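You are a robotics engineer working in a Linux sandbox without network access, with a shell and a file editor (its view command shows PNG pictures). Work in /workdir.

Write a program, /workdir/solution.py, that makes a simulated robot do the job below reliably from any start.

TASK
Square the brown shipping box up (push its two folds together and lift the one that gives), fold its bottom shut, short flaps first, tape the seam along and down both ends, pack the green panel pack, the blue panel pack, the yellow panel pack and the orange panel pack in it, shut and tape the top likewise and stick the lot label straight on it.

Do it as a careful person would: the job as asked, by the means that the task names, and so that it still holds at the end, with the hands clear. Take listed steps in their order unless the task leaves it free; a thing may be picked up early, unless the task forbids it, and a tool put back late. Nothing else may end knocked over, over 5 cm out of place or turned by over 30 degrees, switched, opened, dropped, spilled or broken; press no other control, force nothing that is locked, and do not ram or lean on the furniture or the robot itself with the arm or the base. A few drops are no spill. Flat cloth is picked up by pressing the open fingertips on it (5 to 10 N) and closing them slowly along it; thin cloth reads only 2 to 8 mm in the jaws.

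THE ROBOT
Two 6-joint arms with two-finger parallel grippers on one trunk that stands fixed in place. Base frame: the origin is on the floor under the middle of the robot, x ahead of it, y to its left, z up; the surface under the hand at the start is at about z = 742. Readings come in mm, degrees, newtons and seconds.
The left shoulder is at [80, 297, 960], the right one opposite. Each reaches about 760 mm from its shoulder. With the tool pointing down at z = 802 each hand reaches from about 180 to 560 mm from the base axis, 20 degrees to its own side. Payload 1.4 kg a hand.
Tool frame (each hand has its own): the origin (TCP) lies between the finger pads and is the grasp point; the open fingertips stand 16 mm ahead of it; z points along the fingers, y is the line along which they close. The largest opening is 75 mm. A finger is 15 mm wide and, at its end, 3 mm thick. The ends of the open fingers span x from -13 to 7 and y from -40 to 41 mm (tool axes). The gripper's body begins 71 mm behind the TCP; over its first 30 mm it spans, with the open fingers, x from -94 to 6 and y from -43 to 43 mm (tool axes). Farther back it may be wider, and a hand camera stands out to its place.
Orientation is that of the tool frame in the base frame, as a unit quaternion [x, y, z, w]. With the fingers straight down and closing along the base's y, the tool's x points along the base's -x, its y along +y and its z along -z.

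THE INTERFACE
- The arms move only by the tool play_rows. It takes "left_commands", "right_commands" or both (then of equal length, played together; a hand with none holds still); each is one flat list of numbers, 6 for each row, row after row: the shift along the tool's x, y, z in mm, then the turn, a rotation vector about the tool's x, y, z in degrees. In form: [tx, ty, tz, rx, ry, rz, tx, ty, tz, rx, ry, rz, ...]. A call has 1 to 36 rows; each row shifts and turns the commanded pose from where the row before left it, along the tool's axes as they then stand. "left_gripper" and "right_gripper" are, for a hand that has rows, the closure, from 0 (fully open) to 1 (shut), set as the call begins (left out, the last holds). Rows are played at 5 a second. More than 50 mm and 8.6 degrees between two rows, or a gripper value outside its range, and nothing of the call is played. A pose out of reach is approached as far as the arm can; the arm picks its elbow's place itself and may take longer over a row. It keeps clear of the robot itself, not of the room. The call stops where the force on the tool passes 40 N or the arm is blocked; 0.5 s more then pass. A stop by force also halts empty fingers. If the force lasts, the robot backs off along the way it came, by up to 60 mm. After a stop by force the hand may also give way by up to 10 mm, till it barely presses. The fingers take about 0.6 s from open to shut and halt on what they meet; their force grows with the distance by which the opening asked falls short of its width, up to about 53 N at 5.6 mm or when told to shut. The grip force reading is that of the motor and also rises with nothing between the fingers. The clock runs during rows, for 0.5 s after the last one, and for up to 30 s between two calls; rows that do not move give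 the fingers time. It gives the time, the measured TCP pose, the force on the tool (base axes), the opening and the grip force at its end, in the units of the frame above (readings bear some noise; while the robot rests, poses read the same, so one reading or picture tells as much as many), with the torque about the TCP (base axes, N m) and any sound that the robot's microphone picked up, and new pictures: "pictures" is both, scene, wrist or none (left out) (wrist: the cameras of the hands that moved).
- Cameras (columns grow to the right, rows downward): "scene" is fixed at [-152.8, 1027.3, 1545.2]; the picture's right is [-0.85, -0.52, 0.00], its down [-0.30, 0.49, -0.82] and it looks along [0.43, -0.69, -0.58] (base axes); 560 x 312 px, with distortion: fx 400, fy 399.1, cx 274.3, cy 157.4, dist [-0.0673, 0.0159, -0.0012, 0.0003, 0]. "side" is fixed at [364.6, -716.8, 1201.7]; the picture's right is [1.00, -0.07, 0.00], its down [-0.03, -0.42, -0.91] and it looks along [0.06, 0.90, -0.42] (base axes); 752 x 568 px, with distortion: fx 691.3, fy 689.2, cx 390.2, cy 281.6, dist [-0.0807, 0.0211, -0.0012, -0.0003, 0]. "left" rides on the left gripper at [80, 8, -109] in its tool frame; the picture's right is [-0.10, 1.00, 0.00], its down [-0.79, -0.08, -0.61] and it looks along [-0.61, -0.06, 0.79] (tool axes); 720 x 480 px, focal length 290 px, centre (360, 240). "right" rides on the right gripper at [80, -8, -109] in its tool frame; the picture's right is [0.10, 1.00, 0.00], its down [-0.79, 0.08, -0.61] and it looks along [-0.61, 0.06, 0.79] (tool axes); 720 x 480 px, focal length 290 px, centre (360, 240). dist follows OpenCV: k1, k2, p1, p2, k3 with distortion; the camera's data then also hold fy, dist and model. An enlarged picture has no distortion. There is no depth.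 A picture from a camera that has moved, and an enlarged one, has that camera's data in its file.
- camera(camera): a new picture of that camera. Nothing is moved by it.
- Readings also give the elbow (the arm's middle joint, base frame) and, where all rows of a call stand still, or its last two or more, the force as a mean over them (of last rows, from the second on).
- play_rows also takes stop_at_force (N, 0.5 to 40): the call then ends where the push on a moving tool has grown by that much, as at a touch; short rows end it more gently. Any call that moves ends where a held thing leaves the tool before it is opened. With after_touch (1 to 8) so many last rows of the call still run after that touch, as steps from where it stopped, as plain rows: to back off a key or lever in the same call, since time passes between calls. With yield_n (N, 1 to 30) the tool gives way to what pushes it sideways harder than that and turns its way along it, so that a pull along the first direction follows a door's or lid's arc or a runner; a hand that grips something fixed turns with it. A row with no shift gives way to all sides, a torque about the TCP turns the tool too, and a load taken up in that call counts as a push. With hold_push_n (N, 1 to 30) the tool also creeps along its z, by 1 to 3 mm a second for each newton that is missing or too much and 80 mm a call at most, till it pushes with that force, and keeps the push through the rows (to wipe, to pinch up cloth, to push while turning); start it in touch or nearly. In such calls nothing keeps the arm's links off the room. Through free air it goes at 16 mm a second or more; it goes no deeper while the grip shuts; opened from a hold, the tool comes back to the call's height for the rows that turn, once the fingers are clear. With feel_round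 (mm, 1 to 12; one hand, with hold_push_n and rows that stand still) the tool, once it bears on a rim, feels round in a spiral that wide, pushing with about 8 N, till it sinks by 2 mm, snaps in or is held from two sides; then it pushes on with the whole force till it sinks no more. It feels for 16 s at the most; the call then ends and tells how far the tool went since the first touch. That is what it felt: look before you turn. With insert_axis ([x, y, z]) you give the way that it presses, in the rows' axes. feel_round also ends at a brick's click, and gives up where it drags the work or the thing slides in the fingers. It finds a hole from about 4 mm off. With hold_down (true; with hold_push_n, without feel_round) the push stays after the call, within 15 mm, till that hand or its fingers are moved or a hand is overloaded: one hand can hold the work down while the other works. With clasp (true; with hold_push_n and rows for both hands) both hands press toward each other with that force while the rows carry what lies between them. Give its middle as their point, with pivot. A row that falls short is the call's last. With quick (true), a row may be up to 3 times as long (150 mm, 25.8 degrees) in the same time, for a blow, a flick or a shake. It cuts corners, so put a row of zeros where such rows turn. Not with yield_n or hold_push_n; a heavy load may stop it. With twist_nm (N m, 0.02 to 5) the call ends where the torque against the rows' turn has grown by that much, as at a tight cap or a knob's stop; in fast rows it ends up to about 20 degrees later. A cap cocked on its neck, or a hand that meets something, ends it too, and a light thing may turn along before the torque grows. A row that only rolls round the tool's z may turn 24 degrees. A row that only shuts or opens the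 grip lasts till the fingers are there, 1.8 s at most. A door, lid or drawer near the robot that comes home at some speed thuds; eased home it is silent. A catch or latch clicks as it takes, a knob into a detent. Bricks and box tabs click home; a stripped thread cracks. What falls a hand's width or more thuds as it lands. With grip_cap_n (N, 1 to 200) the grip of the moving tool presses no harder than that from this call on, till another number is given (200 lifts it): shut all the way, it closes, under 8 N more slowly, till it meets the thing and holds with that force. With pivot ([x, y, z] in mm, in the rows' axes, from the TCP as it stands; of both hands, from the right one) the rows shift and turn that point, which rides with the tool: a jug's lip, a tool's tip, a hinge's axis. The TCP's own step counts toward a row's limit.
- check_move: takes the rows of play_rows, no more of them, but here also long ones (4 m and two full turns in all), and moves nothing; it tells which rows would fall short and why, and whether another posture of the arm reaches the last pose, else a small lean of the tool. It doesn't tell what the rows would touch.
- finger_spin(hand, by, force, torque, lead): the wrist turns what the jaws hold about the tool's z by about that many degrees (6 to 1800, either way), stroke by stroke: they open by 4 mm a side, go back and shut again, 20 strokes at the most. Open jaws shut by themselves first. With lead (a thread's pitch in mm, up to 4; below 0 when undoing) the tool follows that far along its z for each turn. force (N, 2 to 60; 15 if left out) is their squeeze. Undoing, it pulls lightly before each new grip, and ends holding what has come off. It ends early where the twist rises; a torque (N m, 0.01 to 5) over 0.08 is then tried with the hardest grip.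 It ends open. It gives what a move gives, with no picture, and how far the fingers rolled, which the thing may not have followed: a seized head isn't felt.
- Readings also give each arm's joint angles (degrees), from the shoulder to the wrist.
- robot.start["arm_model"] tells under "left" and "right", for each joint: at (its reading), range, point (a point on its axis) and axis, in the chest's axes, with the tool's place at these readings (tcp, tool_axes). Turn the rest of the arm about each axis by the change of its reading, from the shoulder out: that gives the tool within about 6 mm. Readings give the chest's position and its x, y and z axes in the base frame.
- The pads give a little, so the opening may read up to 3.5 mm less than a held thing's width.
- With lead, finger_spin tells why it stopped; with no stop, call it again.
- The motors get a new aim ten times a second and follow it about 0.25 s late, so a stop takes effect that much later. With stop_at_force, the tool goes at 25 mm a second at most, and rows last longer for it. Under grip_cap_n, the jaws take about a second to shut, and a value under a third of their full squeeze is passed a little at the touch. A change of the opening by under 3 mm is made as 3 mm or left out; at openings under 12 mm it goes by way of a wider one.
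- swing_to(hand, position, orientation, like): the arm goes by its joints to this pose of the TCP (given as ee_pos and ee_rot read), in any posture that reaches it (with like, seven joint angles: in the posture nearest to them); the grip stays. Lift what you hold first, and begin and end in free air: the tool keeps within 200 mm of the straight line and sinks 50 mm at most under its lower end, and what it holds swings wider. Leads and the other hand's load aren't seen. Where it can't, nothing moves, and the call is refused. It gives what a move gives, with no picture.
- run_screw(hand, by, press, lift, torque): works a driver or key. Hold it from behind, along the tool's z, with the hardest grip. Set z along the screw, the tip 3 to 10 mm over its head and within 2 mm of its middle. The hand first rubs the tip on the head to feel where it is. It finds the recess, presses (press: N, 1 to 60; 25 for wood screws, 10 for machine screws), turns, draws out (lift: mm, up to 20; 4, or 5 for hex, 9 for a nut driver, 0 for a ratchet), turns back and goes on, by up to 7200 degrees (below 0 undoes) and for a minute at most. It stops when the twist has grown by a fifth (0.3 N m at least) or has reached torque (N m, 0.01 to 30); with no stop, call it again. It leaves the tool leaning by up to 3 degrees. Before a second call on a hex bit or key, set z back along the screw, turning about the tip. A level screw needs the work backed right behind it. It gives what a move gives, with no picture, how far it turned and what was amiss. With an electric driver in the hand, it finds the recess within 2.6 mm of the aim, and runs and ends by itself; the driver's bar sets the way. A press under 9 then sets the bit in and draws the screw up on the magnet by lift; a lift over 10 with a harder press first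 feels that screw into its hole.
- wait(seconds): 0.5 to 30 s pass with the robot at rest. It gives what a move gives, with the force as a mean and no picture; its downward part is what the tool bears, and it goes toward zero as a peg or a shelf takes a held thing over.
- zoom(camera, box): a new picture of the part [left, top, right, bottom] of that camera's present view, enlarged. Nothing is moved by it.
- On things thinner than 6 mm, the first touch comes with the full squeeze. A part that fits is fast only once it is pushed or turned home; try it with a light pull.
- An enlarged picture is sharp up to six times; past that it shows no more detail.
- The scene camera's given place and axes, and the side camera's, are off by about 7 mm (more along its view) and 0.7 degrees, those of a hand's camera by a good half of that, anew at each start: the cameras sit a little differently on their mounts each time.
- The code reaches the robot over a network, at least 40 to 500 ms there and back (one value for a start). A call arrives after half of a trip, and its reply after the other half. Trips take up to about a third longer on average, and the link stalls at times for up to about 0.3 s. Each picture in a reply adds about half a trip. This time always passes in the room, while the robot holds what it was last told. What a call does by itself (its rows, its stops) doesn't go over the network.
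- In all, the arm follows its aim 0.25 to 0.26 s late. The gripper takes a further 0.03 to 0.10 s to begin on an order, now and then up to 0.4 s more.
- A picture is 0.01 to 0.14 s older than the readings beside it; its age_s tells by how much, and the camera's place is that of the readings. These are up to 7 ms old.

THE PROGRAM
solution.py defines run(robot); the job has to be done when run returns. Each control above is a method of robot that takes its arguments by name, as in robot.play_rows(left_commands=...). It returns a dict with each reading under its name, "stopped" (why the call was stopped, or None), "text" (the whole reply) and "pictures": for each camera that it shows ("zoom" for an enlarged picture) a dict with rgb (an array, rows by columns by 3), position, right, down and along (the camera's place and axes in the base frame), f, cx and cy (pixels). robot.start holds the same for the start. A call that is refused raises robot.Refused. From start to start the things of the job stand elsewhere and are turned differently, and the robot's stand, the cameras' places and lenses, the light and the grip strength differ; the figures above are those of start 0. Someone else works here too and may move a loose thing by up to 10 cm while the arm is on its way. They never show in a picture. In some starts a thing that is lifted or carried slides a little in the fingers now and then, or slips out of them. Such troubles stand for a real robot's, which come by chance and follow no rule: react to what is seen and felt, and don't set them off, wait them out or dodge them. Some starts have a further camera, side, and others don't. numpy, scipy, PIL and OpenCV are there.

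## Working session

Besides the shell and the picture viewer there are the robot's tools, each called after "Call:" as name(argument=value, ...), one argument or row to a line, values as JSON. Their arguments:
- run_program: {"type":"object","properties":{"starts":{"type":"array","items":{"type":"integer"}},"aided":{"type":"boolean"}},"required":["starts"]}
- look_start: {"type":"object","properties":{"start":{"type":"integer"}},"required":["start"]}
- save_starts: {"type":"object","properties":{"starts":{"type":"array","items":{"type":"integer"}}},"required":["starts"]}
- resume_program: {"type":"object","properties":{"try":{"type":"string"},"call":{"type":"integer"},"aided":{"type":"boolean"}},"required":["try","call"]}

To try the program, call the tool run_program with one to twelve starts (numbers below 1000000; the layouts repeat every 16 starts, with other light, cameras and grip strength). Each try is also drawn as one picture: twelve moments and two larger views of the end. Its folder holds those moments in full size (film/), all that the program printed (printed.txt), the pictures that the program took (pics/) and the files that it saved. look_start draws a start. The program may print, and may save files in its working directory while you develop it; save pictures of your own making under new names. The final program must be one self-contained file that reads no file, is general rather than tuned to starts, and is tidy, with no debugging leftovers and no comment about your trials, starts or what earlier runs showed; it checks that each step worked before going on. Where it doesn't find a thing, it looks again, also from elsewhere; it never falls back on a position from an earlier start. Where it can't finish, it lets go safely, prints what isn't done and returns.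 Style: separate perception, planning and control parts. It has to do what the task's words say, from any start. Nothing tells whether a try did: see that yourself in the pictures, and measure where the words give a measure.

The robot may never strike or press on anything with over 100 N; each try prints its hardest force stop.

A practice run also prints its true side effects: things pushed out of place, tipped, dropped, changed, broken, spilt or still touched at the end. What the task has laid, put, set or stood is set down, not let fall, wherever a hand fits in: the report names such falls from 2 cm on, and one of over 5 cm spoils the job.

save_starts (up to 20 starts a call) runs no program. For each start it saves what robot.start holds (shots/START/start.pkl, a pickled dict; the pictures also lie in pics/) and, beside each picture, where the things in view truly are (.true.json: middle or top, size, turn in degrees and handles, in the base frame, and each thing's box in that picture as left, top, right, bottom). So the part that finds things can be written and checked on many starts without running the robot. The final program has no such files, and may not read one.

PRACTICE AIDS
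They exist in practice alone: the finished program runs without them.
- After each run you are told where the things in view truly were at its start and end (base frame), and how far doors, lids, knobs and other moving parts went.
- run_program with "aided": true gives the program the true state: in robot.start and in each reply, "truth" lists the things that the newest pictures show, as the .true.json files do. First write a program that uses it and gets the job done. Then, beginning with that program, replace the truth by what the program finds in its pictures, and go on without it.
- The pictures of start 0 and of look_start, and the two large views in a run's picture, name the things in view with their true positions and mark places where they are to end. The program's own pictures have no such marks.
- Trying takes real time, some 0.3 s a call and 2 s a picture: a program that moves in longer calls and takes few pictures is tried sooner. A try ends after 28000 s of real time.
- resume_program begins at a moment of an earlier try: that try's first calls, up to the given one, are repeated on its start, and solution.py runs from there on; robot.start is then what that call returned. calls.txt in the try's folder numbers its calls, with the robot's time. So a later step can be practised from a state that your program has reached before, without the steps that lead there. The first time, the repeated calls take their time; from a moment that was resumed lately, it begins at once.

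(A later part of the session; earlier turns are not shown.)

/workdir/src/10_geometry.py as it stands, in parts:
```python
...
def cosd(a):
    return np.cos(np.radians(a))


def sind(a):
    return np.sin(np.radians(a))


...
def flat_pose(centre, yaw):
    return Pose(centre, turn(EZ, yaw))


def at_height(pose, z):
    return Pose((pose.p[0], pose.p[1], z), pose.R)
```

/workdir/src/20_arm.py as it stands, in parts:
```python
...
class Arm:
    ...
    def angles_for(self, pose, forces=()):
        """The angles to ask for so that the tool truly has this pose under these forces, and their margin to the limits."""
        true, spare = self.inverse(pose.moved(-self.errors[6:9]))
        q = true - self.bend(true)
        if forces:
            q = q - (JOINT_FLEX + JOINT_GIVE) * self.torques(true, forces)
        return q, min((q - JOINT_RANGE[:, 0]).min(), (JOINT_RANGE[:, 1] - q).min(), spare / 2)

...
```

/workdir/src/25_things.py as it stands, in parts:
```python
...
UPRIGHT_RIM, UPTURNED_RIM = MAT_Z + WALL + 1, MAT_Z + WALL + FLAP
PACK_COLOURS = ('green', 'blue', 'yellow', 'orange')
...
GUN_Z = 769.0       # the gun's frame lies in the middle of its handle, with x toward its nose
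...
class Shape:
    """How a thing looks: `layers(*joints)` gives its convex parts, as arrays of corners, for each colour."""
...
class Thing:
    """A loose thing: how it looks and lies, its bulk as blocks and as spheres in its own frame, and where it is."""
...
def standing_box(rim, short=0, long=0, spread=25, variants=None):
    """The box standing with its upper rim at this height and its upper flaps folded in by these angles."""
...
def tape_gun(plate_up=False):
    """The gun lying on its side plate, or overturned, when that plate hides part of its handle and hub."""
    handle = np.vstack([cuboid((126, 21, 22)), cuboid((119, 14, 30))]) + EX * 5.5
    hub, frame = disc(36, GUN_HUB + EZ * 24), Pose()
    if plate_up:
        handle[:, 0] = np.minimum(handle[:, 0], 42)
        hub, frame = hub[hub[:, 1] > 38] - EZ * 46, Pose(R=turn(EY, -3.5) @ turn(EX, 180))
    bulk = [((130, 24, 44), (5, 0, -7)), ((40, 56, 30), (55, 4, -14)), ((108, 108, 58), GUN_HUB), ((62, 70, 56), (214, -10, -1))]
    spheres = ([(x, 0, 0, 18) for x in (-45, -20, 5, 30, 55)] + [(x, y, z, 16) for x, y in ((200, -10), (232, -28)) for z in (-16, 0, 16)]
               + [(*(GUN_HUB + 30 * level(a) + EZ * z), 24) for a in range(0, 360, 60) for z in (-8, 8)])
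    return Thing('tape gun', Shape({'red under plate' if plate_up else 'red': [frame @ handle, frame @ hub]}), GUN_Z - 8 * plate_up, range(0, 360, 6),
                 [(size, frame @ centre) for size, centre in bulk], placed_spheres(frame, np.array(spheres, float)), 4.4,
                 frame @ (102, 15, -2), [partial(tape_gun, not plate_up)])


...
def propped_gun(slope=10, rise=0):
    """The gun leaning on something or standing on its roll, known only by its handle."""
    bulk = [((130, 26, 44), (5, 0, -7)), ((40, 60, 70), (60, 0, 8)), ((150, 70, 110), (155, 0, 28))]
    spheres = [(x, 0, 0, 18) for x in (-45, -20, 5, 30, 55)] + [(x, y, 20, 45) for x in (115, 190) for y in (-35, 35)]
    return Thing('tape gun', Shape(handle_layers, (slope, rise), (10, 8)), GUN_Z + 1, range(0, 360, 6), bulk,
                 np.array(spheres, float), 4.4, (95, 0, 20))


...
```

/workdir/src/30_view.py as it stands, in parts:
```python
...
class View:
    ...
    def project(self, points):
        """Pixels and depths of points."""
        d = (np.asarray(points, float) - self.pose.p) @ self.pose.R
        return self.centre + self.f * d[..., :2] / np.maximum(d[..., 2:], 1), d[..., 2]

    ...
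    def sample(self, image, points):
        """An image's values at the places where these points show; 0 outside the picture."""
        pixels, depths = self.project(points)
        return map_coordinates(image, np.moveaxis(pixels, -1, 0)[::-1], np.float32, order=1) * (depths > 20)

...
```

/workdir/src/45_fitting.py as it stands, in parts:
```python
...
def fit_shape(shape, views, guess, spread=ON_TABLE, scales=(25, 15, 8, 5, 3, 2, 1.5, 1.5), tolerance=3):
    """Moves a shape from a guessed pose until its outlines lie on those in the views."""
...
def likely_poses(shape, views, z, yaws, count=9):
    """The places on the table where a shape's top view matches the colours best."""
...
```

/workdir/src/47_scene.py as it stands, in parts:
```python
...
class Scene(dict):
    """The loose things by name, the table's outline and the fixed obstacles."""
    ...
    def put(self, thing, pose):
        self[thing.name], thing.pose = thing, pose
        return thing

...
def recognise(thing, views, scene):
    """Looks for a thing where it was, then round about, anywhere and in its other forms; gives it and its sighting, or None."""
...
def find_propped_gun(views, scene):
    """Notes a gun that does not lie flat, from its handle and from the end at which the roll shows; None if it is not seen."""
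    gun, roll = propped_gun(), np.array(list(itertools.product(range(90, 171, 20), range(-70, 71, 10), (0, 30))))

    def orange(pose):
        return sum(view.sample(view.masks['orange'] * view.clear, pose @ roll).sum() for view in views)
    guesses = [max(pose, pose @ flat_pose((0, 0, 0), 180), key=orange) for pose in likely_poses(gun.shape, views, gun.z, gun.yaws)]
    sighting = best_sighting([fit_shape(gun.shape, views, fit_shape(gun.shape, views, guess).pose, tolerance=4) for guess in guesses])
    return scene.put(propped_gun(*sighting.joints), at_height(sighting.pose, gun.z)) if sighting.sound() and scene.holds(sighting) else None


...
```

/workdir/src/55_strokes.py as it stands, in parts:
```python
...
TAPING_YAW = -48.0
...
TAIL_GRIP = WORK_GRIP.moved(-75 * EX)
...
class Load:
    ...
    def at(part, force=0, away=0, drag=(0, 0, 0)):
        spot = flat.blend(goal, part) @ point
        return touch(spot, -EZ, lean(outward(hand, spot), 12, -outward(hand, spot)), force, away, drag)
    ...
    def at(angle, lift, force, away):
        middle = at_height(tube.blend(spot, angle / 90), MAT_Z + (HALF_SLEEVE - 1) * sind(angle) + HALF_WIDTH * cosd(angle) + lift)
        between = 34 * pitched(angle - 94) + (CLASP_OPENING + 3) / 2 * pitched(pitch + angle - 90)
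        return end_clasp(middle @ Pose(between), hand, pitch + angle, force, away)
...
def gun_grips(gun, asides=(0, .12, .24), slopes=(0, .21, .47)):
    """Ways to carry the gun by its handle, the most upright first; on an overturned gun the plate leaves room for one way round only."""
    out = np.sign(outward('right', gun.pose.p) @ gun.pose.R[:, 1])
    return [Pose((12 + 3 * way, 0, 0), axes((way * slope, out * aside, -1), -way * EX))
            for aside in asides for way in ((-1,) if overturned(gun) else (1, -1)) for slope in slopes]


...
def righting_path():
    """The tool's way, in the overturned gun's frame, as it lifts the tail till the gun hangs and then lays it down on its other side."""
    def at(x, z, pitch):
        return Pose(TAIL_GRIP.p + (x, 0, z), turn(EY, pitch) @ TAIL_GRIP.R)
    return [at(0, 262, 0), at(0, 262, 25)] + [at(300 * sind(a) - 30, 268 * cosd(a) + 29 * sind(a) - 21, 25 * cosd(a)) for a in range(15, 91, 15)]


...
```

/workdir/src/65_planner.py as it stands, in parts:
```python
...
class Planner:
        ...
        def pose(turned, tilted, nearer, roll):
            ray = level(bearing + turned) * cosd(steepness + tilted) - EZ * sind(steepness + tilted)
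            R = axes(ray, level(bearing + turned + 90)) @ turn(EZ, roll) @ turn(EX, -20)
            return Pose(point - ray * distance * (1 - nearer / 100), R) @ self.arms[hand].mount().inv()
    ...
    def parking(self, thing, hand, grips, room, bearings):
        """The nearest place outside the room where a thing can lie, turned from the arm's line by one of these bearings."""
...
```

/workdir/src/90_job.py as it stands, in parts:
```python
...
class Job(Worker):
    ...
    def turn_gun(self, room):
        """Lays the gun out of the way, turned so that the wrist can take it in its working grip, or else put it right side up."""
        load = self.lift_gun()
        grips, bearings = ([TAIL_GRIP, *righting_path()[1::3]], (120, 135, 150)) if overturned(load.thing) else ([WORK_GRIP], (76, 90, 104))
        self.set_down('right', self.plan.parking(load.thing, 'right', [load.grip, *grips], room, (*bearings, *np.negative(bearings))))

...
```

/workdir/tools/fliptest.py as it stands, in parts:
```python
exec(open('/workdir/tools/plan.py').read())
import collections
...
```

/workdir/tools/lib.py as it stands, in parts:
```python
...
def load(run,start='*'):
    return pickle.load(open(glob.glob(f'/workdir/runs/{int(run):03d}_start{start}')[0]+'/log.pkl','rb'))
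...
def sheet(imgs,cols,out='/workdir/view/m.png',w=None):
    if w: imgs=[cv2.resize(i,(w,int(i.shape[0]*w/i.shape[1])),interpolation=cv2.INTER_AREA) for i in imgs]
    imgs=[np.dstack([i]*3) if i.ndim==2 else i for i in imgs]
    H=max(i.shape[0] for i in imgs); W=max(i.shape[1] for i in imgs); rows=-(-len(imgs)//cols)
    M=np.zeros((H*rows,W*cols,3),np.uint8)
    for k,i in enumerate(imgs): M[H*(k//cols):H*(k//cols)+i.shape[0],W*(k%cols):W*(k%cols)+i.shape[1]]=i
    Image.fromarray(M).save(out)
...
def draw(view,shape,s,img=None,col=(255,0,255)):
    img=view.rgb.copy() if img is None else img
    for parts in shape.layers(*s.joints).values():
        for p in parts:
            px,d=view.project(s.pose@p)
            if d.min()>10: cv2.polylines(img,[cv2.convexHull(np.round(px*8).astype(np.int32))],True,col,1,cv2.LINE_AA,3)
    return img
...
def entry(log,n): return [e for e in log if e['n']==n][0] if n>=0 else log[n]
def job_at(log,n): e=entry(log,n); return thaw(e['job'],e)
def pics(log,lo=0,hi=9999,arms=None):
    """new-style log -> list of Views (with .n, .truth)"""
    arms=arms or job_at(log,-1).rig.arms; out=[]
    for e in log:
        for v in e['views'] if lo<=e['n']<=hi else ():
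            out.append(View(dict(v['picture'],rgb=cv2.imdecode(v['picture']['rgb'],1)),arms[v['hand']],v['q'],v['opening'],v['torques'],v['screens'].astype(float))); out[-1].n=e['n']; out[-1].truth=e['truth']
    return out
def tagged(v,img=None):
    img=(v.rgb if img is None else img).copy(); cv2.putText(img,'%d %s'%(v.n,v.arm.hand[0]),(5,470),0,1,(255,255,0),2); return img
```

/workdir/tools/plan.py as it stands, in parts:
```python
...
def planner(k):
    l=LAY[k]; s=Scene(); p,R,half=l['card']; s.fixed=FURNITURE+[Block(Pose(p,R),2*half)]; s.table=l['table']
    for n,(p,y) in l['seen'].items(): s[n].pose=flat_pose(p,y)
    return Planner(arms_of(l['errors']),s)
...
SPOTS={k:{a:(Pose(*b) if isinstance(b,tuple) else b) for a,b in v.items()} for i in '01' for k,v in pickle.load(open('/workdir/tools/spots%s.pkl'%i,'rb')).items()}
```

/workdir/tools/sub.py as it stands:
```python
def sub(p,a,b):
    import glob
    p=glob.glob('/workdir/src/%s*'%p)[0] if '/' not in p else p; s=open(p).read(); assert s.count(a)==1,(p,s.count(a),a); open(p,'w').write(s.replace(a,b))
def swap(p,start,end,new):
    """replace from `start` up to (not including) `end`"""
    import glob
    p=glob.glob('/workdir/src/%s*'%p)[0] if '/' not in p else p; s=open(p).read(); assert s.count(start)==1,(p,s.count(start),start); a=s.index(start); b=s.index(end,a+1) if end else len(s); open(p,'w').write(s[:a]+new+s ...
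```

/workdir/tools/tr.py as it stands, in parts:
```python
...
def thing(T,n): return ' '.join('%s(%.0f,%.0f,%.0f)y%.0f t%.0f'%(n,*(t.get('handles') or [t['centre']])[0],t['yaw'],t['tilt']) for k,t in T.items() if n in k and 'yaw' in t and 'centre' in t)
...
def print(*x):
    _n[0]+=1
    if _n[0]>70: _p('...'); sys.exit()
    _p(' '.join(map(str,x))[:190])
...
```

Call:
resume_program(
  try="113_start193",
  call=529,
  aided=true,
)

```text
start 193: the program ran to its end; ended at 1823 s after 521 calls; force stops 0; side effects: lot gun is still touched; picture: runs/115_start193/film.png
truly, at the start (base frame, mm): brown shipping box middle [466.0, 70.0, 744.0], turned -109.0 degrees; green panel pack middle [342.0, 334.0, 760.0], turned -118.0 degrees; brown shipping box inside top [424.0, 84.0, 820.0], turned -109.0 degrees; blue panel pack middle [492.0, 295.0, 760.0], turned -14.0 degrees; yellow panel pack middle [259.0, -202.0, 761.0], turned 96.0 degrees; orange panel pack middle [400.0, -230.0, 760.0], turned 170.0 degrees; lot label middle [507.0, 411.0, 815.0], turned -90.0 degrees; brown shipping box back bottom flap middle [333.0, -43.0, 753.0], turned to 0.0 degrees (shut 90.0, open 0.0); brown shipping box right bottom flap middle [325.0, -77.0, 746.0], turned to -0.0 degrees (shut 90.0, open 0.0); brown shipping box back wall middle [417.0, -72.0, 753.0], turned to 178.0 degrees (shut 90.0, open 0.0); brown shipping box front bottom flap middle [382.0, 99.0, 744.0], turned to 0.0 degrees (shut 90.0, open 0.0); brown shipping box left bottom flap middle [398.0, 131.0, 750.0], turned to 0.0 degrees (shut 90.0, open 0.0); brown shipping box back top flap middle [501.0, -101.0, 753.0], turned to 0.0 degrees (shut 90.0, open 0.0);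 brown shipping box left wall middle [478.0, 103.0, 750.0], turned to 2.0 degrees (shut 90.0, open 0.0); brown shipping box front top flap middle [550.0, 40.0, 744.0], turned to 0.0 degrees (shut 90.0, open 0.0); brown shipping box left top flap middle [558.0, 75.0, 750.0], turned to 0.0 degrees (shut 90.0, open 0.0)
truly, at the end (base frame, mm): brown shipping box middle [482.0, -17.0, 794.0], turned -92.0 degrees; green panel pack middle [434.0, -13.0, 767.0], turned 89.0 degrees; yellow panel pack middle [436.0, -5.0, 808.0], turned -90.0 degrees; lot label middle [507.0, 411.0, 815.0], turned -90.0 degrees; red tape gun middle [394.0, -417.0, 797.0], turned -169.0 degrees; brown shipping box back top flap middle [359.0, -20.0, 868.0], turned to 53.3 degrees (shut 90.0, open 0.0); brown shipping box left top flap middle [408.0, 55.0, 842.0], turned to 88.7 degrees (shut 90.0, open 0.0); brown shipping box right wall middle [401.0, -130.0, 794.0], turned to 87.4 degrees (shut 90.0, open 0.0); brown shipping box back wall middle [328.0, -19.0, 794.0], turned to 92.6 degrees (shut 90.0, open 0.0); brown shipping box left wall middle [408.0, 94.0, 794.0], turned to 87.4 degrees (shut 90.0, open 0.0); brown shipping box right top flap middle [401.0, -92.0, 839.0], turned to 92.7 degrees (shut 90.0, open 0.0); brown shipping box front top flap middle [453.0, -16.0, 870.0], turned to 49.1 degrees (shut 90.0, open 0.0)
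truly, parts that move: brown shipping box back bottom flap turns from 90 (shut) to 0 (open) degrees: 0 at the start, 0 to 0 on the way, 0 at the end; brown shipping box right bottom flap turns from 90 (shut) to 0 (open) degrees: -0 at the start, -0 to 89.7 on the way, 89.7 at the end; brown shipping box back wall turns from 90 (shut) to 0 (open) degrees: 178 at the start, 92.6 to 178 on the way, 92.6 at the end; brown shipping box front bottom flap turns from 90 (shut) to 0 (open) degrees: 0 at the start, 0 to 90 on the way, 90 at the end; brown shipping box left bottom flap turns from 90 (shut) to 0 (open) degrees: 0 at the start, 0 to 0 on the way, 0 at the end; brown shipping box back top flap turns from 90 (shut) to 0 (open) degrees: 0 at the start, 0 to 53.3 on the way, 53.3 at the end; brown shipping box left wall turns from 90 (shut) to 0 (open) degrees: 2 at the start, 2 to 87.4 on the way, 87.4 at the end; brown shipping box front top flap turns from 90 (shut) to 0 (open) degrees: 0 at the start, 0 to 49.1 on the way, 49.1 at the end
[741] Trying again: the tape gun does not stay put.
[898] Trying again: the tape gun is not to be seen.
[1041] Trying again: a move was refused (row 25 steps farther than a row can; nothing moved).
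[1043] Trying again: something holds the right arm back.
[1046] Trying again: something holds the right arm back.
[1049] EXC step 11 Setback('something holds the right arm back')
[1049] ['persist:2021', 'recover:2042', 'set_down:2186', 'go:2051', 'travel:1988']
```

```bash
cd /workdir && python3 tools/tr.py 115 193 -t gun | cut -c1-150
```

```text
529 1091s __init__    gun(593,-183,772)y-162 t90
553 1120s locate>find>look_around    
       see tape gun NOT FOUND
577 1151s locate>find>look_around    
       see tape gun NOT FOUND
601 1183s locate>find>look_around    
       see tape gun NOT FOUND
603 1197s take_gun_to_work>upright_gun>lay_gun_flat R   gun(610,-239,761)y-128 t176
604 1199s find>look_around>travel L   gun(611,-239,761)y-129 t176
605 1200s find>look_around>look L   gun(612,-241,761)y-129 t175
607 1204s find>look_around>travel R   gun(612,-240,761)y-130 t176
608 1205s find>look_around>look R   gun(612,-241,761)y-130 t176
609 1205s locate>find>look_around    gun(613,-241,761)y-130 t176
610 1207s find>look_around>travel L   gun(613,-242,761)y-130 t176
611 1208s find>look_around>look L   gun(614,-243,761)y-130 t175
612 1208s locate>find>look_around    gun(615,-243,761)y-130 t174
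613 1210s find>look_around>travel R   gun(615,-243,761)y-131 t175
614 1211s find>look_around>look R   gun(614,-243,761)y-131 t176
616 1215s find>look_around>travel L   gun(616,-245,761)y-131 t174
617 1216s find>look_around>look L   gun(615,-244,761)y-132 t176
619 1219s find>look_around>travel R   gun(617,-246,761)y-132 t176
620 1220s find>look_around>look R   gun(618,-247,761)y-132 t175
621 1220s locate>find>look_around    gun(617,-246,761)y-133 t176
622 1222s find>look_around>travel L   gun(618,-248,761)y-133 t175
623 1223s find>look_around>look L   gun(617,-246,761)y-133 t176
624 1223s locate>find>look_around    gun(618,-247,761)y-133 t176
626 1226s find>look_around>look R   gun(619,-249,761)y-133 t175
627 1226s locate>find>look_around    gun(618,-248,761)y-133 t176
       see tape gun [ 610.7 -240.5  760.1] -125.2 [] share 0.83 doubt 1.46 | need grip the tape gun 10.0
628 1232s take>go>travel R   gun(621,-251,761)y-134 t175
629 1234s lift_gun>take>look R   gun(620,-250,761)y-134 t176
630 1234s turn_gun>lift_gun>take    gun(620,-250,761)y-135 t176
       see tape gun NOT FOUND
631 1237s find>look_around>travel L   gun(621,-251,761)y-135 t176
632 1238s find>look_around>look L   gun(623,-253,761)y-135 t174
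634 1242s find>look_around>travel R   gun(623,-253,761)y-136 t176
637 1245s find>look_around>travel L   gun(624,-255,761)y-136 t175
638 1246s find>look_around>look L   gun(624,-254,761)y-137 t176
639 1246s take>find>look_around    gun(625,-256,761)y-137 t174
640 1249s find>look_around>travel R   gun(625,-256,761)y-137 t175
641 1250s find>look_around>look R   gun(624,-255,761)y-137 t176
642 1250s take>find>look_around    gun(625,-255,761)y-137 t176
643 1253s find>look_around>travel L   gun(625,-256,761)y-138 t176
644 1254s find>look_around>look L   gun(626,-258,761)y-138 t175
646 1257s find>look_around>travel R   gun(627,-259,761)y-139 t176
647 1258s find>look_around>look R   gun(627,-258,761)y-139 t176
648 1258s take>find>look_around    gun(627,-259,761)y-139 t176
650 1261s find>look_around>look L   gun(628,-260,761)y-139 t175
651 1261s take>find>look_around    gun(629,-261,761)y-139 t174
652 1263s find>look_around>travel R   gun(629,-262,761)y-140 t175
653 1264s find>look_around>look R   gun(629,-261,761)y-140 t176
654 1264s take>find>look_around    
       see tape gun [ 617.5 -249.3  762.1] -131.1 [] share 0.82 doubt 2.04 | need grip the tape gun 10.0
655 1269s take>go>travel R   gun(630,-263,761)y-141 t176
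656 1270s lift_gun>take>look R   gun(630,-264,761)y-141 t176
657 1270s turn_gun>lift_gun>take    
       see tape gun NOT FOUND
658 1274s find>look_around>travel L   gun(631,-266,761)y-142 t175
659 1275s find>look_around>look L   gun(631,-265,761)y-142 t176
661 1278s find>look_around>travel R   gun(632,-267,761)y-142 t175
662 1280s find>look_around>look R   gun(632,-267,761)y-143 t176
664 1282s find>look_around>travel L   gun(633,-268,761)y-143 t176
665 1283s find>look_around>look L   gun(634,-270,761)y-143 t174
666 1283s take>find>look_around    gun(634,-270,761)y-143 t175
667 1285s find>look_around>travel R   gun(633,-269,761)y-144 t176
668 1286s find>look_around>look R   gun(634,-270,761)y-144 t175
669 1286s take>find>look_around    gun(634,-271,761)y-144 t174
670 1289s find>look_around>travel L   gun(635,-271,761)y-144 t175
671 1290s find>look_around>look L   gun(634,-270,761)y-144 t176
673 1293s find>look_around>travel R   gun(635,-272,761)y-145 t176
...
```

```bash
cd /workdir && cat > tools/says.py <<'E'
#!/usr/bin/env python3
# says.py RUN START from to [thing]: only calls that said something, with the thing's true place
import sys,glob,pickle
L=pickle.load(open(glob.glob(f'/workdir/runs/{int(sys.argv[1]):03d}_start{sys.argv[2]}')[0]+'/log.pkl','rb'))
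n=sys.argv[5] if len(sys.argv)>5 else 'gun'
for e in L:
    say=[s for s in e['say'] if not s.startswith(('need look','overshoot'))]
    if int(sys.argv[3])<=e['n']<=int(sys.argv[4]) and say:
        t=' '.join('(%.0f,%.0f,%.0f)y%.0f t%.0f'%(*(t.get('handles') or [t['centre']])[0],t['yaw'],t['tilt']) for k,t in e['truth'].items() if (n==k or n!='box' and n in k) and 'yaw' in t and 'centre' in t)
        print(e['n'],'>'.join(e['where'][-3:]),t,' | '.join(say)[:130])
E
chmod +x tools/says.py; tools/says.py 115 193 700 1050 | tail -62; cat > /tmp/a.py <<'E'
exec(open('tools/lib.py').read())
L=load(115,193); ims=[]
for n in (629,656):
    v=pics(L,n,n)[0]; g=job_at(L,n-1).scene['tape gun'] if 'job' in entry(L,n-1) else job_at(L,n+1).scene['tape gun']
    s=fit_shape(g.shape,[v],g.pose); print(s.pose.p,s.pose.yaw,s.share,s.doubt,s.length)
    ims.append(tagged(v,draw(v,g.shape,s)))
sheet(ims,2)
E
python3 /tmp/a.py
```

```text
708 take>find>look_around (643,-289,761)y-152 t176 see tape gun [ 634.6 -277.5  762.4] -143.9 [] share 0.86 doubt 2.16 | need grip the tape gun 10.0
711 turn_gun>lift_gun>take (644,-292,761)y-153 t175 see tape gun [ 643.1 -293.   761.6] -152.5 [] share 1.0 doubt 2.84 | need grip the tape gun 10.0
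714 turn_gun>lift_gun>take (644,-292,761)y-153 t176 see tape gun NOT FOUND
738 take>find>look_around (648,-304,761)y-158 t176 see tape gun [ 641.7 -292.4  761. ] -150.4 [] share 0.66 doubt 2.12 | need grip the tape gun 10.0
741 turn_gun>lift_gun>take (649,-308,761)y-160 t176 see tape gun [ 648.5 -308.1  761. ] -160.6 [] share 1.0 doubt 2.64 | PRINT Trying again: the tape gun does not stay put.
742 main>recover (650,-311,761)y-160 t174 need grip the tape gun 10.0
745 turn_gun>lift_gun>take (650,-310,761)y-161 t176 see tape gun NOT FOUND
769 take>find>look_around (652,-324,761)y-166 t175 see tape gun [ 649.7 -319.4  762.5] -162.3 [] share 0.73 doubt 0.78 | need grip the tape gun 10.0
772 turn_gun>lift_gun>take (652,-326,761)y-167 t175 see tape gun NOT FOUND
796 take>find>look_around (653,-340,761)y-172 t174 see tape gun [ 652.6 -334.6  759.7] -166.1 [] share 0.65 doubt 0.94 | need grip the tape gun 10.0
799 turn_gun>lift_gun>take (653,-342,761)y-173 t176 see tape gun NOT FOUND
823 take>find>look_around (653,-356,761)y-178 t175 see tape gun [ 652.9 -350.5  761.5] -175.3 [] share 0.63 doubt 1.18 | need grip the tape gun 10.0
826 turn_gun>lift_gun>take (652,-360,761)y-180 t175 see tape gun NOT FOUND
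850 take>find>look_around (650,-371,761)y175 t176 see tape gun NOT FOUND
874 take>find>look_around (647,-385,761)y170 t176 see tape gun NOT FOUND
898 take>find>look_around (642,-398,761)y164 t176 see tape gun NOT FOUND | PRINT Trying again: the tape gun is not to be seen.
899 main>recover (641,-402,761)y163 t175 need grip the tape gun 10.0
902 turn_gun>lift_gun>take (640,-403,761)y162 t176 see tape gun NOT FOUND
926 take>find>look_around (635,-414,761)y158 t174 see tape gun [ 632.6 -412.6  763.9] 158.9 [] share 0.67 doubt 1.39 | need grip the tape gun 10.0
929 turn_gun>lift_gun>take (632,-418,761)y156 t175 see tape gun NOT FOUND
953 take>find>look_around (627,-427,761)y152 t175 see tape gun [ 627.4 -428.   762.3] 152.8 [] share 0.8 doubt 1.35 | need grip the tape gun 10.0
956 turn_gun>lift_gun>take (624,-431,761)y150 t174 see tape gun NOT FOUND
980 take>find>look_around (617,-439,761)y146 t175 see tape gun [ 615.9 -438.3  763.3] 146.6 [] share 0.8 doubt 1.3 | need grip the tape gun 10.0
983 turn_gun>lift_gun>take (614,-443,761)y144 t174 see tape gun [ 611.9 -442.8  761.1] 144.3 [] share 1.0 doubt 2.94
992 lift_gun>take>check_load (615,-441,761)y144 t176 load False [9. 0. 0.]
993 turn_gun>lift_gun>take (613,-441,804)y144 t176 need put the tape gun aside 20.0
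996 turn_gun>set_down>check_load (503,-398,862)y-163 t176 load False [9. 0. 0.]
1003 turn_gun>set_down>let_lie (507,-401,761)y-163 t176 see tape gun NOT FOUND
1027 let_lie>find>look_around (509,-415,761)y-168 t175 see tape gun [ 505.3 -407.6  765.4] -162.5 [] share 0.73 doubt 0.79
1030 take_gun_to_work>upright_gun>take (509,-417,761)y-169 t176 see tape gun [ 508.5 -417.7  761.5] -169.0 [] share 0.91 doubt 1.64
1033 take_gun_to_work>upright_gun>take (509,-417,761)y-169 t176 see tape gun [ 513.9 -418.   761.3] -169.5 [] share 0.91 doubt 1.88
1040 upright_gun>take>check_load (509,-418,761)y-170 t176 load False [-30.   0.   0.]
1041 take_gun_to_work>upright_gun>take (478,-416,773)y-169 t178 PRINT Trying again: a move was refused (row 25 steps farther than a row can; nothing moved).
1043 set_down>go>travel (495,-416,812)y-169 t169 PRINT Trying again: something holds the right arm back.
1046 set_down>go>travel (489,-417,818)y-169 t167 PRINT Trying again: something holds the right arm back.
1049 set_down>go>travel (487,-417,818)y-169 t167  | PRINT EXC step 11 Setback('something holds the right arm back') | PRINT ['persist:2021', 'recover:2042', 'set_down:2186', 'go:2
[ 636.  -234.9  761.2] -134.5366039143845 0.7357472197409963 6.033704296630167 122.81263224214966
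[ 647.2 -248.5  761.1] -140.25994732083026 0.7085792759441698 9.089527405972367 105.2981248116659
```

View /workdir/view/m.png

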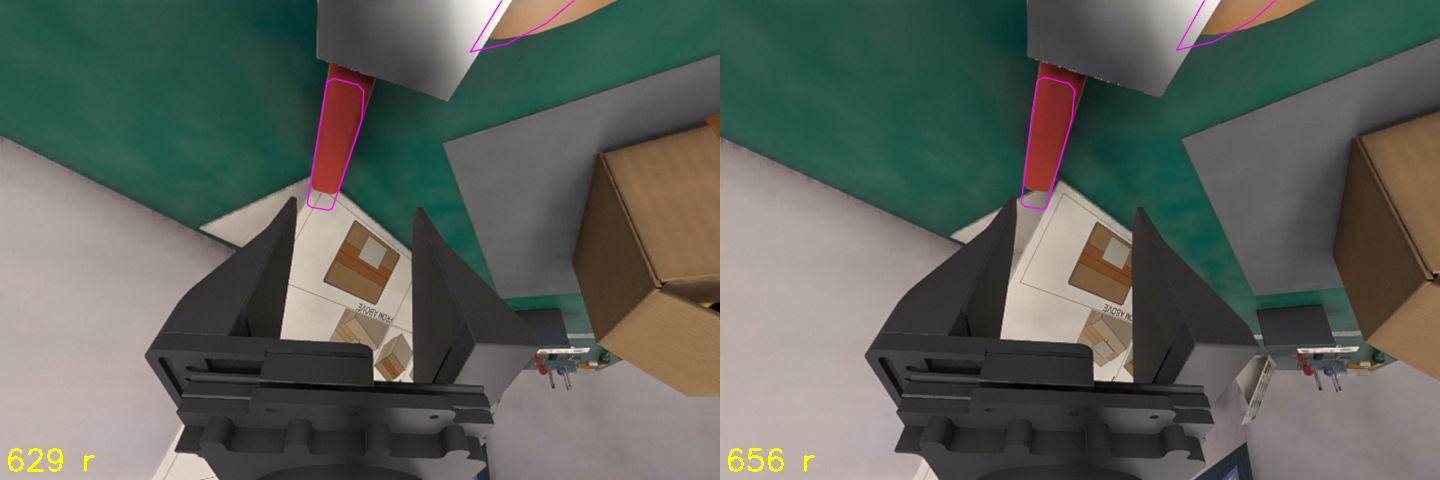

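```bash
cd /workdir && python3 tools/tr.py 115 193 1033 1046 -t gun -h -a | cut -c1-170; sed -n 21,109p src/20_arm.py; cat > /tmp/a.py <<'E'
exec(open('tools/lib.py').read())
L=load(115,193)
for n in (1037,1040,1041,1043): print(n,entry(L,n).get('right_joint angles'))
j=job_at(L,1041); load_=j.rig.loads['right']; print(load_.thing.source.p,load_.thing.source.yaw)
for p in [TAIL_GRIP]+righting_path():
    q,m=j.rig.angles_for('right',load_.thing.source@p); print(q,round(m,1))
E
python3 /tmp/a.py
```

```text
1033 1798s take_gun_to_work>upright_gun>take    gun(509,-417,761)y-169 t176
       see tape gun [ 513.9 -418.   761.3] -169.5 [] share 0.91 doubt 1.88
1034 1800s take_gun_to_work>upright_gun>take R  r[534,-409,783] F[5,-1,-2] w73.7 gun(509,-418,761)y-170 t176
1035 1802s upright_gun>take>shift R  r[549,-410,759] F[4,-2,0] w73.7 gun(509,-420,761)y-170 t175
1036 1803s upright_gun>take>settle R  r[545,-414,760] F[2,0,-1] w73.7 gun(509,-419,761)y-170 t176
1037 1804s upright_gun>take>settle R  r[549,-415,766] F[-2,1,0] w73.7 gun(509,-421,761)y-170 t175
1038 1809s upright_gun>take>grip R  r[549,-414,767] F[0,1,0] w21.8 gun(509,-418,761)y-170 t176
1039 1810s take>check_load>look R  r[549,-414,767] F[0,1,0] w21.8 
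1040 1810s upright_gun>take>check_load    
       load False [-30.   0.   0.]
1041 1813s take_gun_to_work>upright_gun>take R  r[519,-410,786] F[2,0,-3] w21.8 gun(478,-416,773)y-169 t178
       PRINT Trying again: a move was refused (row 25 steps farther than a row can; nothing moved).
1042 1815s main>recover LR  l[197,150,1017] F[1,0,0] w74.9 r[519,-411,786] F[-3,1,-2] w21.8 gun(478,-417,775)y-169 t178
1043 1816s set_down>go>travel R  r[535,-410,832] F[2,-1,-3] w21.8 gun(495,-416,812)y-169 t169
       PRINT Trying again: something holds the right arm back.
1044 1818s main>recover LR  l[195,152,1018] F[0,-2,0] w74.9 r[516,-408,826] F[2,0,-2] w21.8 gun(479,-413,808)y-169 t170
1045 1819s go>travel>resync    gun(491,-418,812)y-169 t169
1046 1820s set_down>go>travel R  r[526,-412,837] F[-5,1,-1] w21.8 gun(489,-417,818)y-169 t167
       PRINT Trying again: something holds the right arm back.
class Arm:
    """One arm: its nominal kinematics, and how far the real one departs from its readings."""

    def __init__(self, hand):
        self.hand, s = hand, SIDE[hand]
        self.side = s
        self.points = np.array([[60, 300 * s, 919.1], [80, 300 * s, 960], [80, 300 * s, 1224], [20, 300 * s, 1469],
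                                [-19.5, 300 * s, 1543.1], [20, 264.8 * s, 1543.1]])
        self.axes = np.array([[0, 0, -s], [0, 1, 0], [0, 1, 0], [0, 1, 0], [-s, 0, 0], [0, 1, 0]], float)
        self.zero_tool = Pose((64, 133.8 * s, 1543.1), axes((0, -s, 0), EX))
        self.errors = np.zeros(15)      # joint offsets (6), base shift (3), camera shift (3), camera turn (3)
        self.grey = vec(55, 55, 55)     # how its camera shows its own grey gripper

    def chain(self, q):
        """Nominal tool pose, and a point on and the direction of each joint's axis."""
        R, t, points, directions = np.eye(3), np.zeros(3), [], []
        for point, axis, angle in zip(self.points, self.axes, q):
            points.append(R @ point + t)
            directions.append(R @ axis)
            R = R @ from_rotvec(axis * angle)
            t = points[-1] - R @ point
        return Pose(t, R) @ self.zero_tool, np.array(points), np.array(directions)

    def forward(self, q):
        return self.chain(q)[0]

    def command(self, q):
        """The pose to ask for so as to get these angles, as far as the joints go."""
        return self.forward(np.clip(q, *JOINT_RANGE.T))

    def inverse(self, pose):
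        """Nominal joint angles (elbow up) and the arm's spare length; below 0 is out of reach."""
        s = self.side
        wrist = pose.p - HAND_OFFSET * pose.R[:, 0] - HAND_LENGTH * pose.R[:, 2] - vec(60, 300 * s, 960)
        azimuth = heading(wrist)
        x, _, z = (turn(EZ, -azimuth) @ pose.R).T
        pitch = np.degrees(np.arctan2(z[0], z[2]))
        pitch += 360 * (pitch < -70)
        out = np.hypot(wrist[0], wrist[1]) - 20 - WRIST_LINK * sind(pitch)
        up = wrist[2] - WRIST_LINK * cosd(pitch)
        span = np.hypot(out, up)
        bend = np.arccos(np.clip((span ** 2 - UPPER_ARM ** 2 - FOREARM ** 2) / (2 * UPPER_ARM * FOREARM), -1, 1))
        shoulder = np.degrees(np.arctan2(out, up) - np.arctan2(FOREARM * np.sin(bend), UPPER_ARM + FOREARM * np.cos(bend)))
        elbow = np.degrees(bend + np.arctan2(60, 245))
        x0 = vec(cosd(pitch), 0, -sind(pitch))
        q = vec(-s * azimuth, shoulder, elbow, pitch - shoulder - elbow, np.degrees(np.arccos(np.clip(-s * z[1], -1, 1))),
                -s * np.degrees(np.arctan2(np.cross(x0, x) @ z, x0 @ x)))
        return q, UPPER_ARM + FOREARM - span

    def bend(self, q):
        """True minus read joint angles: offsets, and flex and play under the arm's own weight."""
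        tool, points, directions = self.chain(q)
        wrist = tool @ (-HAND_OFFSET, 0, -HAND_LENGTH)
        centres = np.array([points[0], (points[1] + points[2]) / 2, (points[2] + points[3]) / 2, (points[3] + wrist) / 2,
                            wrist, tool @ (-36, 0, -91)])
        weights = vec(0, 12.2, 8.3, 4.5, 3.4, 4.9)
        lever = np.cumsum((weights[:, None] * centres)[::-1], 0)[::-1] - np.cumsum(weights[::-1])[::-1, None] * points
        torque = (lever[:, 0] * directions[:, 1] - lever[:, 1] * directions[:, 0]) / 1000
        return self.errors[:6] + JOINT_FLEX * torque + JOINT_PLAY * np.tanh(torque / .03)

    def torques(self, q, forces):
        """Joint torques from outside forces, each given as (point in the tool frame, force)."""
        tool, points, directions = self.chain(q)
        return sum(((np.cross(tool @ at - points, force) * directions).sum(1) / 1000 for at, force in forces), np.zeros(6))

    def correction(self, q, torques=0):
        """The motion that takes anything read on the hand at these angles to its true place."""
        return self.forward(q + self.bend(q) + JOINT_FLEX * torques).moved(self.errors[6:9]) @ self.forward(q).inv()

    def mount(self):
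        nominal = CAMERA_MOUNT[self.hand]
        return Pose(nominal.p + self.errors[9:12], from_rotvec(self.errors[12:15]) @ nominal.R)

    def angles_for(self, pose, forces=()):
        """The angles to ask for so that the tool truly has this pose under these forces, and their margin to the limits."""
        true, spare = self.inverse(pose.moved(-self.errors[6:9]))
        q = true - self.bend(true)
        if forces:
            q = q - (JOINT_FLEX + JOINT_GIVE) * self.torques(true, forces)
        return q, min((q - JOINT_RANGE[:, 0]).min(), (JOINT_RANGE[:, 1] - q).min(), spare / 2)

    def pose_at(self, q, forces=()):
        """Where the tool truly comes to rest when these angles are asked for."""
        true = q
        for _ in range(3):
            true = q + self.bend(true) + (JOINT_FLEX + JOINT_GIVE) * self.torques(true, forces)
        return self.forward(true).moved(self.errors[6:9])


1037 [-11.7, 77.3, 0.0, 28.6, 70.9, 89.2, -20.6]
1040 [-11.7, 76.7, 0.0, 29.4, 70.5, 89.2, -20.3]
1041 [-11.4, 79.9, 0.0, 20.4, 84.2, 90.5, -20.6]
1043 [-11.3, 74.1, 0.0, 20.4, 84.2, 89.7, -20.7]
[ 513.9 -418.   761. ] -169.45047233974074
[-11.7  75.8  28.5  71.9  89.5 -20.9] 2.4
[-11.7  57.7  12.9 106.1  89.5 -20.9] -38.3
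[-15.2  43.7  29.9  76.7  78.  -22.2] 2.9
[-17.9  27.3  61.4  63.2  77.3 -24.9] 23.1
[-22.7  14.1  84.3  57.3  76.9 -30. ] 30.7
[-27.5   6.7 101.3  52.7  77.9 -35.4] 35.3
[-31.3   5.2 114.8  46.2  80.7 -39.8] 41.8
[-32.9  10.8 124.2  36.6  85.  -41.9] 41.8
[-31.7  24.2 127.   26.1  89.9 -40.9] 39.0
```

```bash
cd /workdir && cat > /tmp/e.py <<'E'
exec(open('tools/sub.py').read())
sub('25',"""    return Thing('tape gun', Shape({'red under plate' if plate_up else 'red': [frame @ handle, frame @ hub]}), GUN_Z - 8 * plate_up, range(0, 360, 6),
""","""    layers = {'red behind roll': [frame @ handle], 'red under plate': [frame @ hub]} if plate_up else {'red': [handle, hub]}
    return Thing('tape gun', Shape(layers), GUN_Z - 8 * plate_up, range(0, 360, 6),
""")
E
python3 /tmp/e.py; cat > /tmp/a.py <<'E'
exec(open('tools/plan.py').read())
for run,st,groups in ((115,193,[(604,627),(629,629),(656,656),(713,713),(744,744),(827,850),(901,901),(1002,1002),(1029,1029)]),(101,165,[(330,355)]),(83,110,[(600,640)]),(90,165,[(209,240)]),(90,179,[(627,660)])):
    L=load(run,st); sc=Scene(); sc.table=job_at(L,-1).scene.table
    for lo,hi in groups:
        vs=pics(L,lo,hi); T=[e['truth']['red tape gun'] for e in L if 'red tape gun' in e['truth'] and e['n']<=hi][-1]
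        g=tape_gun(lo==hi); g.pose=flat_pose(np.add(T['handles'][0],(8,-8,0)),T['yaw']+7) if lo==hi else None
        r=recognise(g,vs,sc)
        print(run,lo,len(vs),T['handles'],T['yaw'],T['tilt'],r and (r[0].z,r[1].pose.p,round(r[1].pose.yaw),round(r[1].share,2),round(r[1].doubt,1),round(r[1].length)))
for k in range(16):
    P=planner(k); S=SPOTS[k]
    P.scene.put(standing_box(UPTURNED_RIM,90,50),flat_pose(at_height(S['spot'],UPTURNED_RIM).p,TAPING_YAW))
    g=tape_gun(True); g.source=flat_pose((600,-420,g.z),160); P.scene.put(g,None)
    for c in PACK_COLOURS[2:]: P.scene[c].pose=None
    try:
        p=P.parking(g,'right',[gun_grips(P.scene.put(g,g.source))[0],TAIL_GRIP,*righting_path()],S['room'],(120,135,150,-120,-135,-150)); print(k,p.p,round(p.yaw),end=' ; ')
    except Setback as e: print(k,e)
E
python3 /tmp/a.py
```

```text
115 604 8 [[618.0, -248.0, 761.0]] -133.0 176 (761.0, array([ 609.9, -239.3,  760.9]), -126, np.float64(0.84), np.float64(1.5), 641)
115 629 1 [[620.0, -250.0, 761.0]] -134.0 176 (761.0, array([ 626.4, -244.6,  761.1]), -135, np.float64(0.8), np.float64(2.2), 176)
115 656 1 [[630.0, -264.0, 761.0]] -141.0 176 (761.0, array([ 640.5, -254. ,  761.1]), -141, np.float64(0.83), np.float64(1.7), 163)
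115 713 1 [[644.0, -292.0, 761.0]] -153.0 176 (761.0, array([ 654.7, -290. ,  761. ]), -153, np.float64(0.67), np.float64(2.3), 135)
115 744 1 [[650.0, -310.0, 761.0]] -161.0 176 (761.0, array([ 661.5, -307.9,  760.9]), -161, np.float64(0.67), np.float64(2.1), 134)
115 827 8 [[650.0, -371.0, 761.0]] 175.0 176 None
115 901 1 [[640.0, -404.0, 761.0]] 162.0 175 (761.0, array([ 640.8, -407. ,  760.7]), 162, np.float64(0.8), np.float64(2.1), 166)
115 1002 1 [[507.0, -401.0, 761.0]] -163.0 176 (761.0, array([ 512.5, -400.9,  760.5]), -163, np.float64(0.8), np.float64(2.9), 158)
115 1029 1 [[509.0, -418.0, 761.0]] -169.0 175 (761.0, array([ 508.8, -417.6,  761.5]), -169, np.float64(0.91), np.float64(1.7), 222)
101 330 9 [[717.0, -347.0, 761.0]] 162.0 176 (761.0, array([ 714.2, -346.9,  760.9]), 162, np.float64(0.64), np.float64(1.3), 593)
83 600 14 [[676.0, -453.0, 761.0]] 143.0 176 None
90 209 10 [[458.0, -504.0, 912.0]] 49.0 1 None
90 627 11 [[154.0, -670.0, 769.0]] 7.0 0 (769.0, array([ 149.8, -672.5,  770.2]), 8, np.float64(0.84), np.float64(1.4), 738)
0 [ 300. -440.  761.] 90 ; 1 [ 260. -440.  761.] 85 ; 2 [ 260. -440.  761.] 85 ; 3 [ 280. -400.  761.] 96 ; 4 [ 280. -400.  761.] 96 ; 5 [ 320. -440.  761.] 92 ; 6 [ 240. -480.  761.] 75 ; 7 [ 240. -480.  761.] 75 ; 8 [ 240. -460.  761.] 78 ; 9 [ 300. -400.  761.] 97 ; 10 [ 320. -480.  761.] 85 ; 11 there is no room or reach to put the tape gun aside
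12 [ 300. -480.  761.] 83 ; 13 [ 240. -440.  761.] 82 ; 14 there is no room or reach to put the tape gun aside
15 [ 260. -440.  761.] 85 ; 
```

```bash
cd /workdir && sed -i 's/np.minimum(handle\[:, 0\], 42)/np.minimum(handle[:, 0], 33)/' src/25_things.py && python3 - <<'E'
s=open('/tmp/a.py').read()
s=s.replace("for k in range(16):","for k in (5,10,11,14):").replace("    try:\n","    for idx,bs in (((1,4,7),(120,135,150)),((0,1,4,7),(120,135,150)),((0,1,4,7),(105,120,135,150,165))):\n      try:\n").replace("    except Setback as e: print(k,e)","      except Setback as e: print(k,'none',end=' ; ')\n    print()").replace("*righting_path()]","*[righting_path()[i] for i in idx]]").replace("(120,135,150,-120,-135,-150)","(*bs,*np.negative(bs))").replace("print(k,p.p,round(p.yaw),","print(k,p.p,round(p.yaw),round(min(P.arms['right'].angles_for(p@x)[1] for x in righting_path())),")
open('/tmp/a.py','w').write(s)
E
python3 /tmp/a.py
```

```text
115 604 8 [[618.0, -248.0, 761.0]] -133.0 176 (761.0, array([ 610.5, -239.6,  760.6]), -126, np.float64(0.82), np.float64(1.4), 635)
115 629 1 [[620.0, -250.0, 761.0]] -134.0 176 (761.0, array([ 623.7, -247.2,  761. ]), -135, np.float64(0.98), np.float64(2.0), 203)
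115 656 1 [[630.0, -264.0, 761.0]] -141.0 176 (761.0, array([ 633.1, -259.9,  761. ]), -141, np.float64(0.98), np.float64(2.0), 182)
115 713 1 [[644.0, -292.0, 761.0]] -153.0 176 (761.0, array([ 648.2, -293.3,  760.9]), -153, np.float64(0.88), np.float64(2.6), 163)
115 744 1 [[650.0, -310.0, 761.0]] -161.0 176 (761.0, array([ 653.1, -310.8,  760.9]), -161, np.float64(0.78), np.float64(2.1), 144)
115 827 8 [[650.0, -371.0, 761.0]] 175.0 176 None
115 901 1 [[640.0, -404.0, 761.0]] 162.0 175 (761.0, array([ 640.9, -407. ,  760.7]), 162, np.float64(0.87), np.float64(2.2), 167)
115 1002 1 [[507.0, -401.0, 761.0]] -163.0 176 (761.0, array([ 513.7, -400.6,  760.8]), -163, np.float64(0.75), np.float64(2.6), 139)
115 1029 1 [[509.0, -418.0, 761.0]] -169.0 175 (761.0, array([ 508.9, -417.6,  761.4]), -169, np.float64(0.9), np.float64(1.7), 203)
101 330 9 [[717.0, -347.0, 761.0]] 162.0 176 None
83 600 14 [[676.0, -453.0, 761.0]] 143.0 176 None
90 209 10 [[458.0, -504.0, 912.0]] 49.0 1 None
90 627 11 [[154.0, -670.0, 769.0]] 7.0 0 (769.0, array([ 149.8, -672.5,  770.2]), 8, np.float64(0.84), np.float64(1.4), 738)
5 [ 520. -360.  761.] -157 -29 ; 5 [ 320. -440.  761.] 92 6 ; 5 [ 320. -440.  761.] 92 6 ; 
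10 [ 480. -400.  761.] -133 -22 ; 10 [ 320. -480.  761.] 85 2 ; 10 [ 320. -480.  761.] 85 2 ; 
11 [ 420. -560.  761.] 99 -24 ; 11 none ; 11 none ; 
14 [ 480. -380.  761.] -146 -25 ; 14 none ; 14 none ; 
```

```bash
cd /workdir && cat > /tmp/e.py <<'E'
exec(open('tools/sub.py').read())
sub('55',"[at(0, 262, 0), at(0, 262, 25)] + [at(300 * sind(a) - 30, 268 * cosd(a) + 29 * sind(a) - 21, 25 * cosd(a))","[at(0, 262, 15), at(0, 262, 40)] + [at(300 * sind(a) - 30, 268 * cosd(a) + 29 * sind(a) - 21, 40 * cosd(a))")
sub('90',"*righting_path()[1::3]]","*righting_path()]")
E
python3 /tmp/e.py; cat > /tmp/a.py <<'E'
exec(open('tools/plan.py').read())
for run,st,groups in ((115,193,[(827,898)]),(101,165,[(330,355)]),(83,110,[(600,680)])):
    L=load(run,st); sc=Scene(); sc.table=job_at(L,-1).scene.table
    for lo,hi in groups:
        vs=pics(L,lo,hi); T=[e['truth']['red tape gun'] for e in L if 'red tape gun' in e['truth'] and e['n']<=hi][-1]
        s=fit_shape(tape_gun(True).shape,vs,flat_pose(T['handles'][0],T['yaw']))
        g=find_propped_gun(vs,sc)
        print(run,lo,len(vs),T['handles'],T['yaw'],T['tilt'],round(s.share,2),g and (g.pose.p,round(g.pose.yaw),g.joints))
for k in range(16):
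    P=planner(k); S=SPOTS[k]
    P.scene.put(standing_box(UPTURNED_RIM,90,50),flat_pose(at_height(S['spot'],UPTURNED_RIM).p,TAPING_YAW))
    g=tape_gun(True); g.source=flat_pose((600,-420,g.z),160); P.scene.put(g,None)
    for c in PACK_COLOURS[2:]: P.scene[c].pose=None
    try:
        p=P.parking(g,'right',[gun_grips(P.scene.put(g,g.source))[0],TAIL_GRIP,*righting_path()],S['room'],(120,135,150,-120,-135,-150)); print(k,p.p,round(p.yaw),round(min(P.arms['right'].angles_for(p@x)[1] for x in righting_path())),end=' ; ')
    except Setback as e: print(k,e)
E
python3 /tmp/a.py
```

```text
115 827 24 [[642.0, -398.0, 761.0]] 164.0 176 0.47 None
101 330 9 [[717.0, -347.0, 761.0]] 162.0 176 0.64 (array([ 723.6, -352.2,  770. ]), 164, array([12.6, -2.1]))
83 600 27 [[665.0, -463.0, 761.0]] 138.0 174 0.34 None
0 [ 420. -420.  761.] 117 10 ; 1 [ 440. -440.  761.] -170 7 ; 2 [ 440. -380.  761.] -147 7 ; 3 [ 440. -440.  761.] -170 7 ; 4 [ 460. -380.  761.] -161 7 ; 5 [ 460. -360.  761.] -129 7 ; 6 [ 460. -420.  761.] -167 7 ; 7 [ 440. -420.  761.] 132 7 ; 8 [ 440. -420.  761.] -168 7 ; 9 [ 460. -380.  761.] -146 7 ; 10 [ 360. -460.  761.] 92 10 ; 11 there is no room or reach to put the tape gun aside
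12 [ 360. -540.  761.] 96 7 ; 13 [ 420. -320.  761.] -138 7 ; 14 [ 300. -500.  761.] 80 6 ; 15 [ 360. -500.  761.] 101 7 ; 
```

```bash
cd /workdir && sed -i 's/guess).pose, tolerance=4)/guess).pose, tolerance=7)/' src/47_scene.py && sed -i 's/(120,135,150,-120,-135,-150)/(105,120,135,150,165,-105,-120,-135,-150,-165)/; s/for k in range(16)/for k in (11,)/; s/(83,110,\[(600,680)\])/(83,110,[(600,680)]),(113,193,[(528,999)]),(112,199,[(755,999)]),(87,151,[(294,400)])/' /tmp/a.py && python3 /tmp/a.py
```

```text
115 827 24 [[642.0, -398.0, 761.0]] 164.0 176 0.47 None
101 330 9 [[717.0, -347.0, 761.0]] 162.0 176 0.64 (array([ 709.7, -349.2,  770. ]), 167, array([-0.3, -6.8]))
83 600 27 [[665.0, -463.0, 761.0]] 138.0 174 0.34 None
113 528 24 [[593.0, -183.0, 772.0]] -162.0 90 0.19 (array([ 596.6, -181.4,  770. ]), -168, array([25.1, -0. ]))
112 755 24 [[604.0, -420.0, 765.0]] 85.0 133 0.32 (array([ 589.7, -423.5,  770. ]), 98, array([14.5,  4.3]))
87 294 35 [[623.0, -392.0, 811.0]] -163.0 165 0.45 None
11 there is no room or reach to put the tape gun aside
```

```bash
cd /workdir && cat > /tmp/a.py <<'E'
exec(open('tools/lib.py').read())
ims=[]
for run,st,lo,hi in ((115,193,827,898),(83,110,600,680)):
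    L=load(run,st); vs=pics(L,lo,hi)
    T=[e['truth']['red tape gun'] for e in L if 'red tape gun' in e['truth'] and e['n']<=(lo+hi)/2][-1]
    g=propped_gun(); print(run,T['handles'],T['yaw'])
    for k,p in enumerate([flat_pose((*T['handles'][0][:2],770),T['yaw'])]+likely_poses(g.shape,vs,g.z,g.yaws,2)):
        print('  ',p.p,round(p.yaw),end=' ')
        for i in range(3):
            s=fit_shape(g.shape,vs,p,tolerance=7); p=s.pose; print('->',s.pose.p,round(s.pose.yaw),s.joints,round(s.share,2),end=' ')
        print()
        if k==0:
            for v in vs:
                px,d=v.project(s.pose.p)
                if d>50 and v.sample(v.clear,s.pose.p[None])[0]>.5:
                    x,y=int(np.clip(px[0]-80,0,560)),int(np.clip(px[1]-60,0,360)); ims.append(draw(v,g.shape,s)[y:y+120,x:x+160])
sheet(ims,9)
E
python3 /tmp/a.py
```

```text
115 [[649.0, -380.0, 761.0]] 172.0
   [ 649. -380.  770.] 172 -> [ 658.1 -382.9  769.9] 156 [15.  -3.3] 0.46 -> [ 657.3 -384.3  769.8] 152 [13.4 -3.2] 0.46 -> [ 657.4 -387.   769.6] 152 [11.9 -4.5] 0.46 
   [ 508. -312.  770.] -174 -> [ 541.2 -295.9  770.2] 168 [6.5 4.8] 0.23 -> [ 534.6 -294.7  770.4] 163 [0.8 6.2] 0.24 -> [ 542.2 -298.2  770.6] 165 [2.3 6.9] 0.31 
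   [ 536. -308.  770.] -6 -> [ 543.4 -296.7  770.2] -26 [13.8  4.6] 0.24 -> [ 542.6 -295.3  770.3] -28 [15.   3.5] 0.24 -> [ 552.7 -299.7  770.5] -26 [13.3  5.2] 0.23 
83 [[676.0, -453.0, 761.0]] 143.0
   [ 676. -453.  770.] 143 -> [ 688.3 -464.5  769.9] 136 [ 9.9 -4.1] 0.47 -> [ 691.2 -467.1  769.7] 135 [11.9 -4.3] 0.46 -> [ 690.5 -467.3  769.6] 135 [12.2 -3.6] 0.46 
   [ 604. -344.  770.] -36 -> [ 626.9 -327.1  770.1] -40 [10.1  1.7] 0.12 -> [ 626.9 -326.9  770.1] -42 [10.4  1.3] 0.13 -> [ 620.5 -322.2  770.1] -41 [10.5  0.6] 0.12 
   [564. 832. 770.] -120 -> [564.3 834.3 770. ] -120 [10.1  0.1] 0.0 -> [564.5 836.4 770. ] -120 [10.  0.] 0.0 -> [564.8 838.4 770. ] -120 [10.  0.] 0.0 
```

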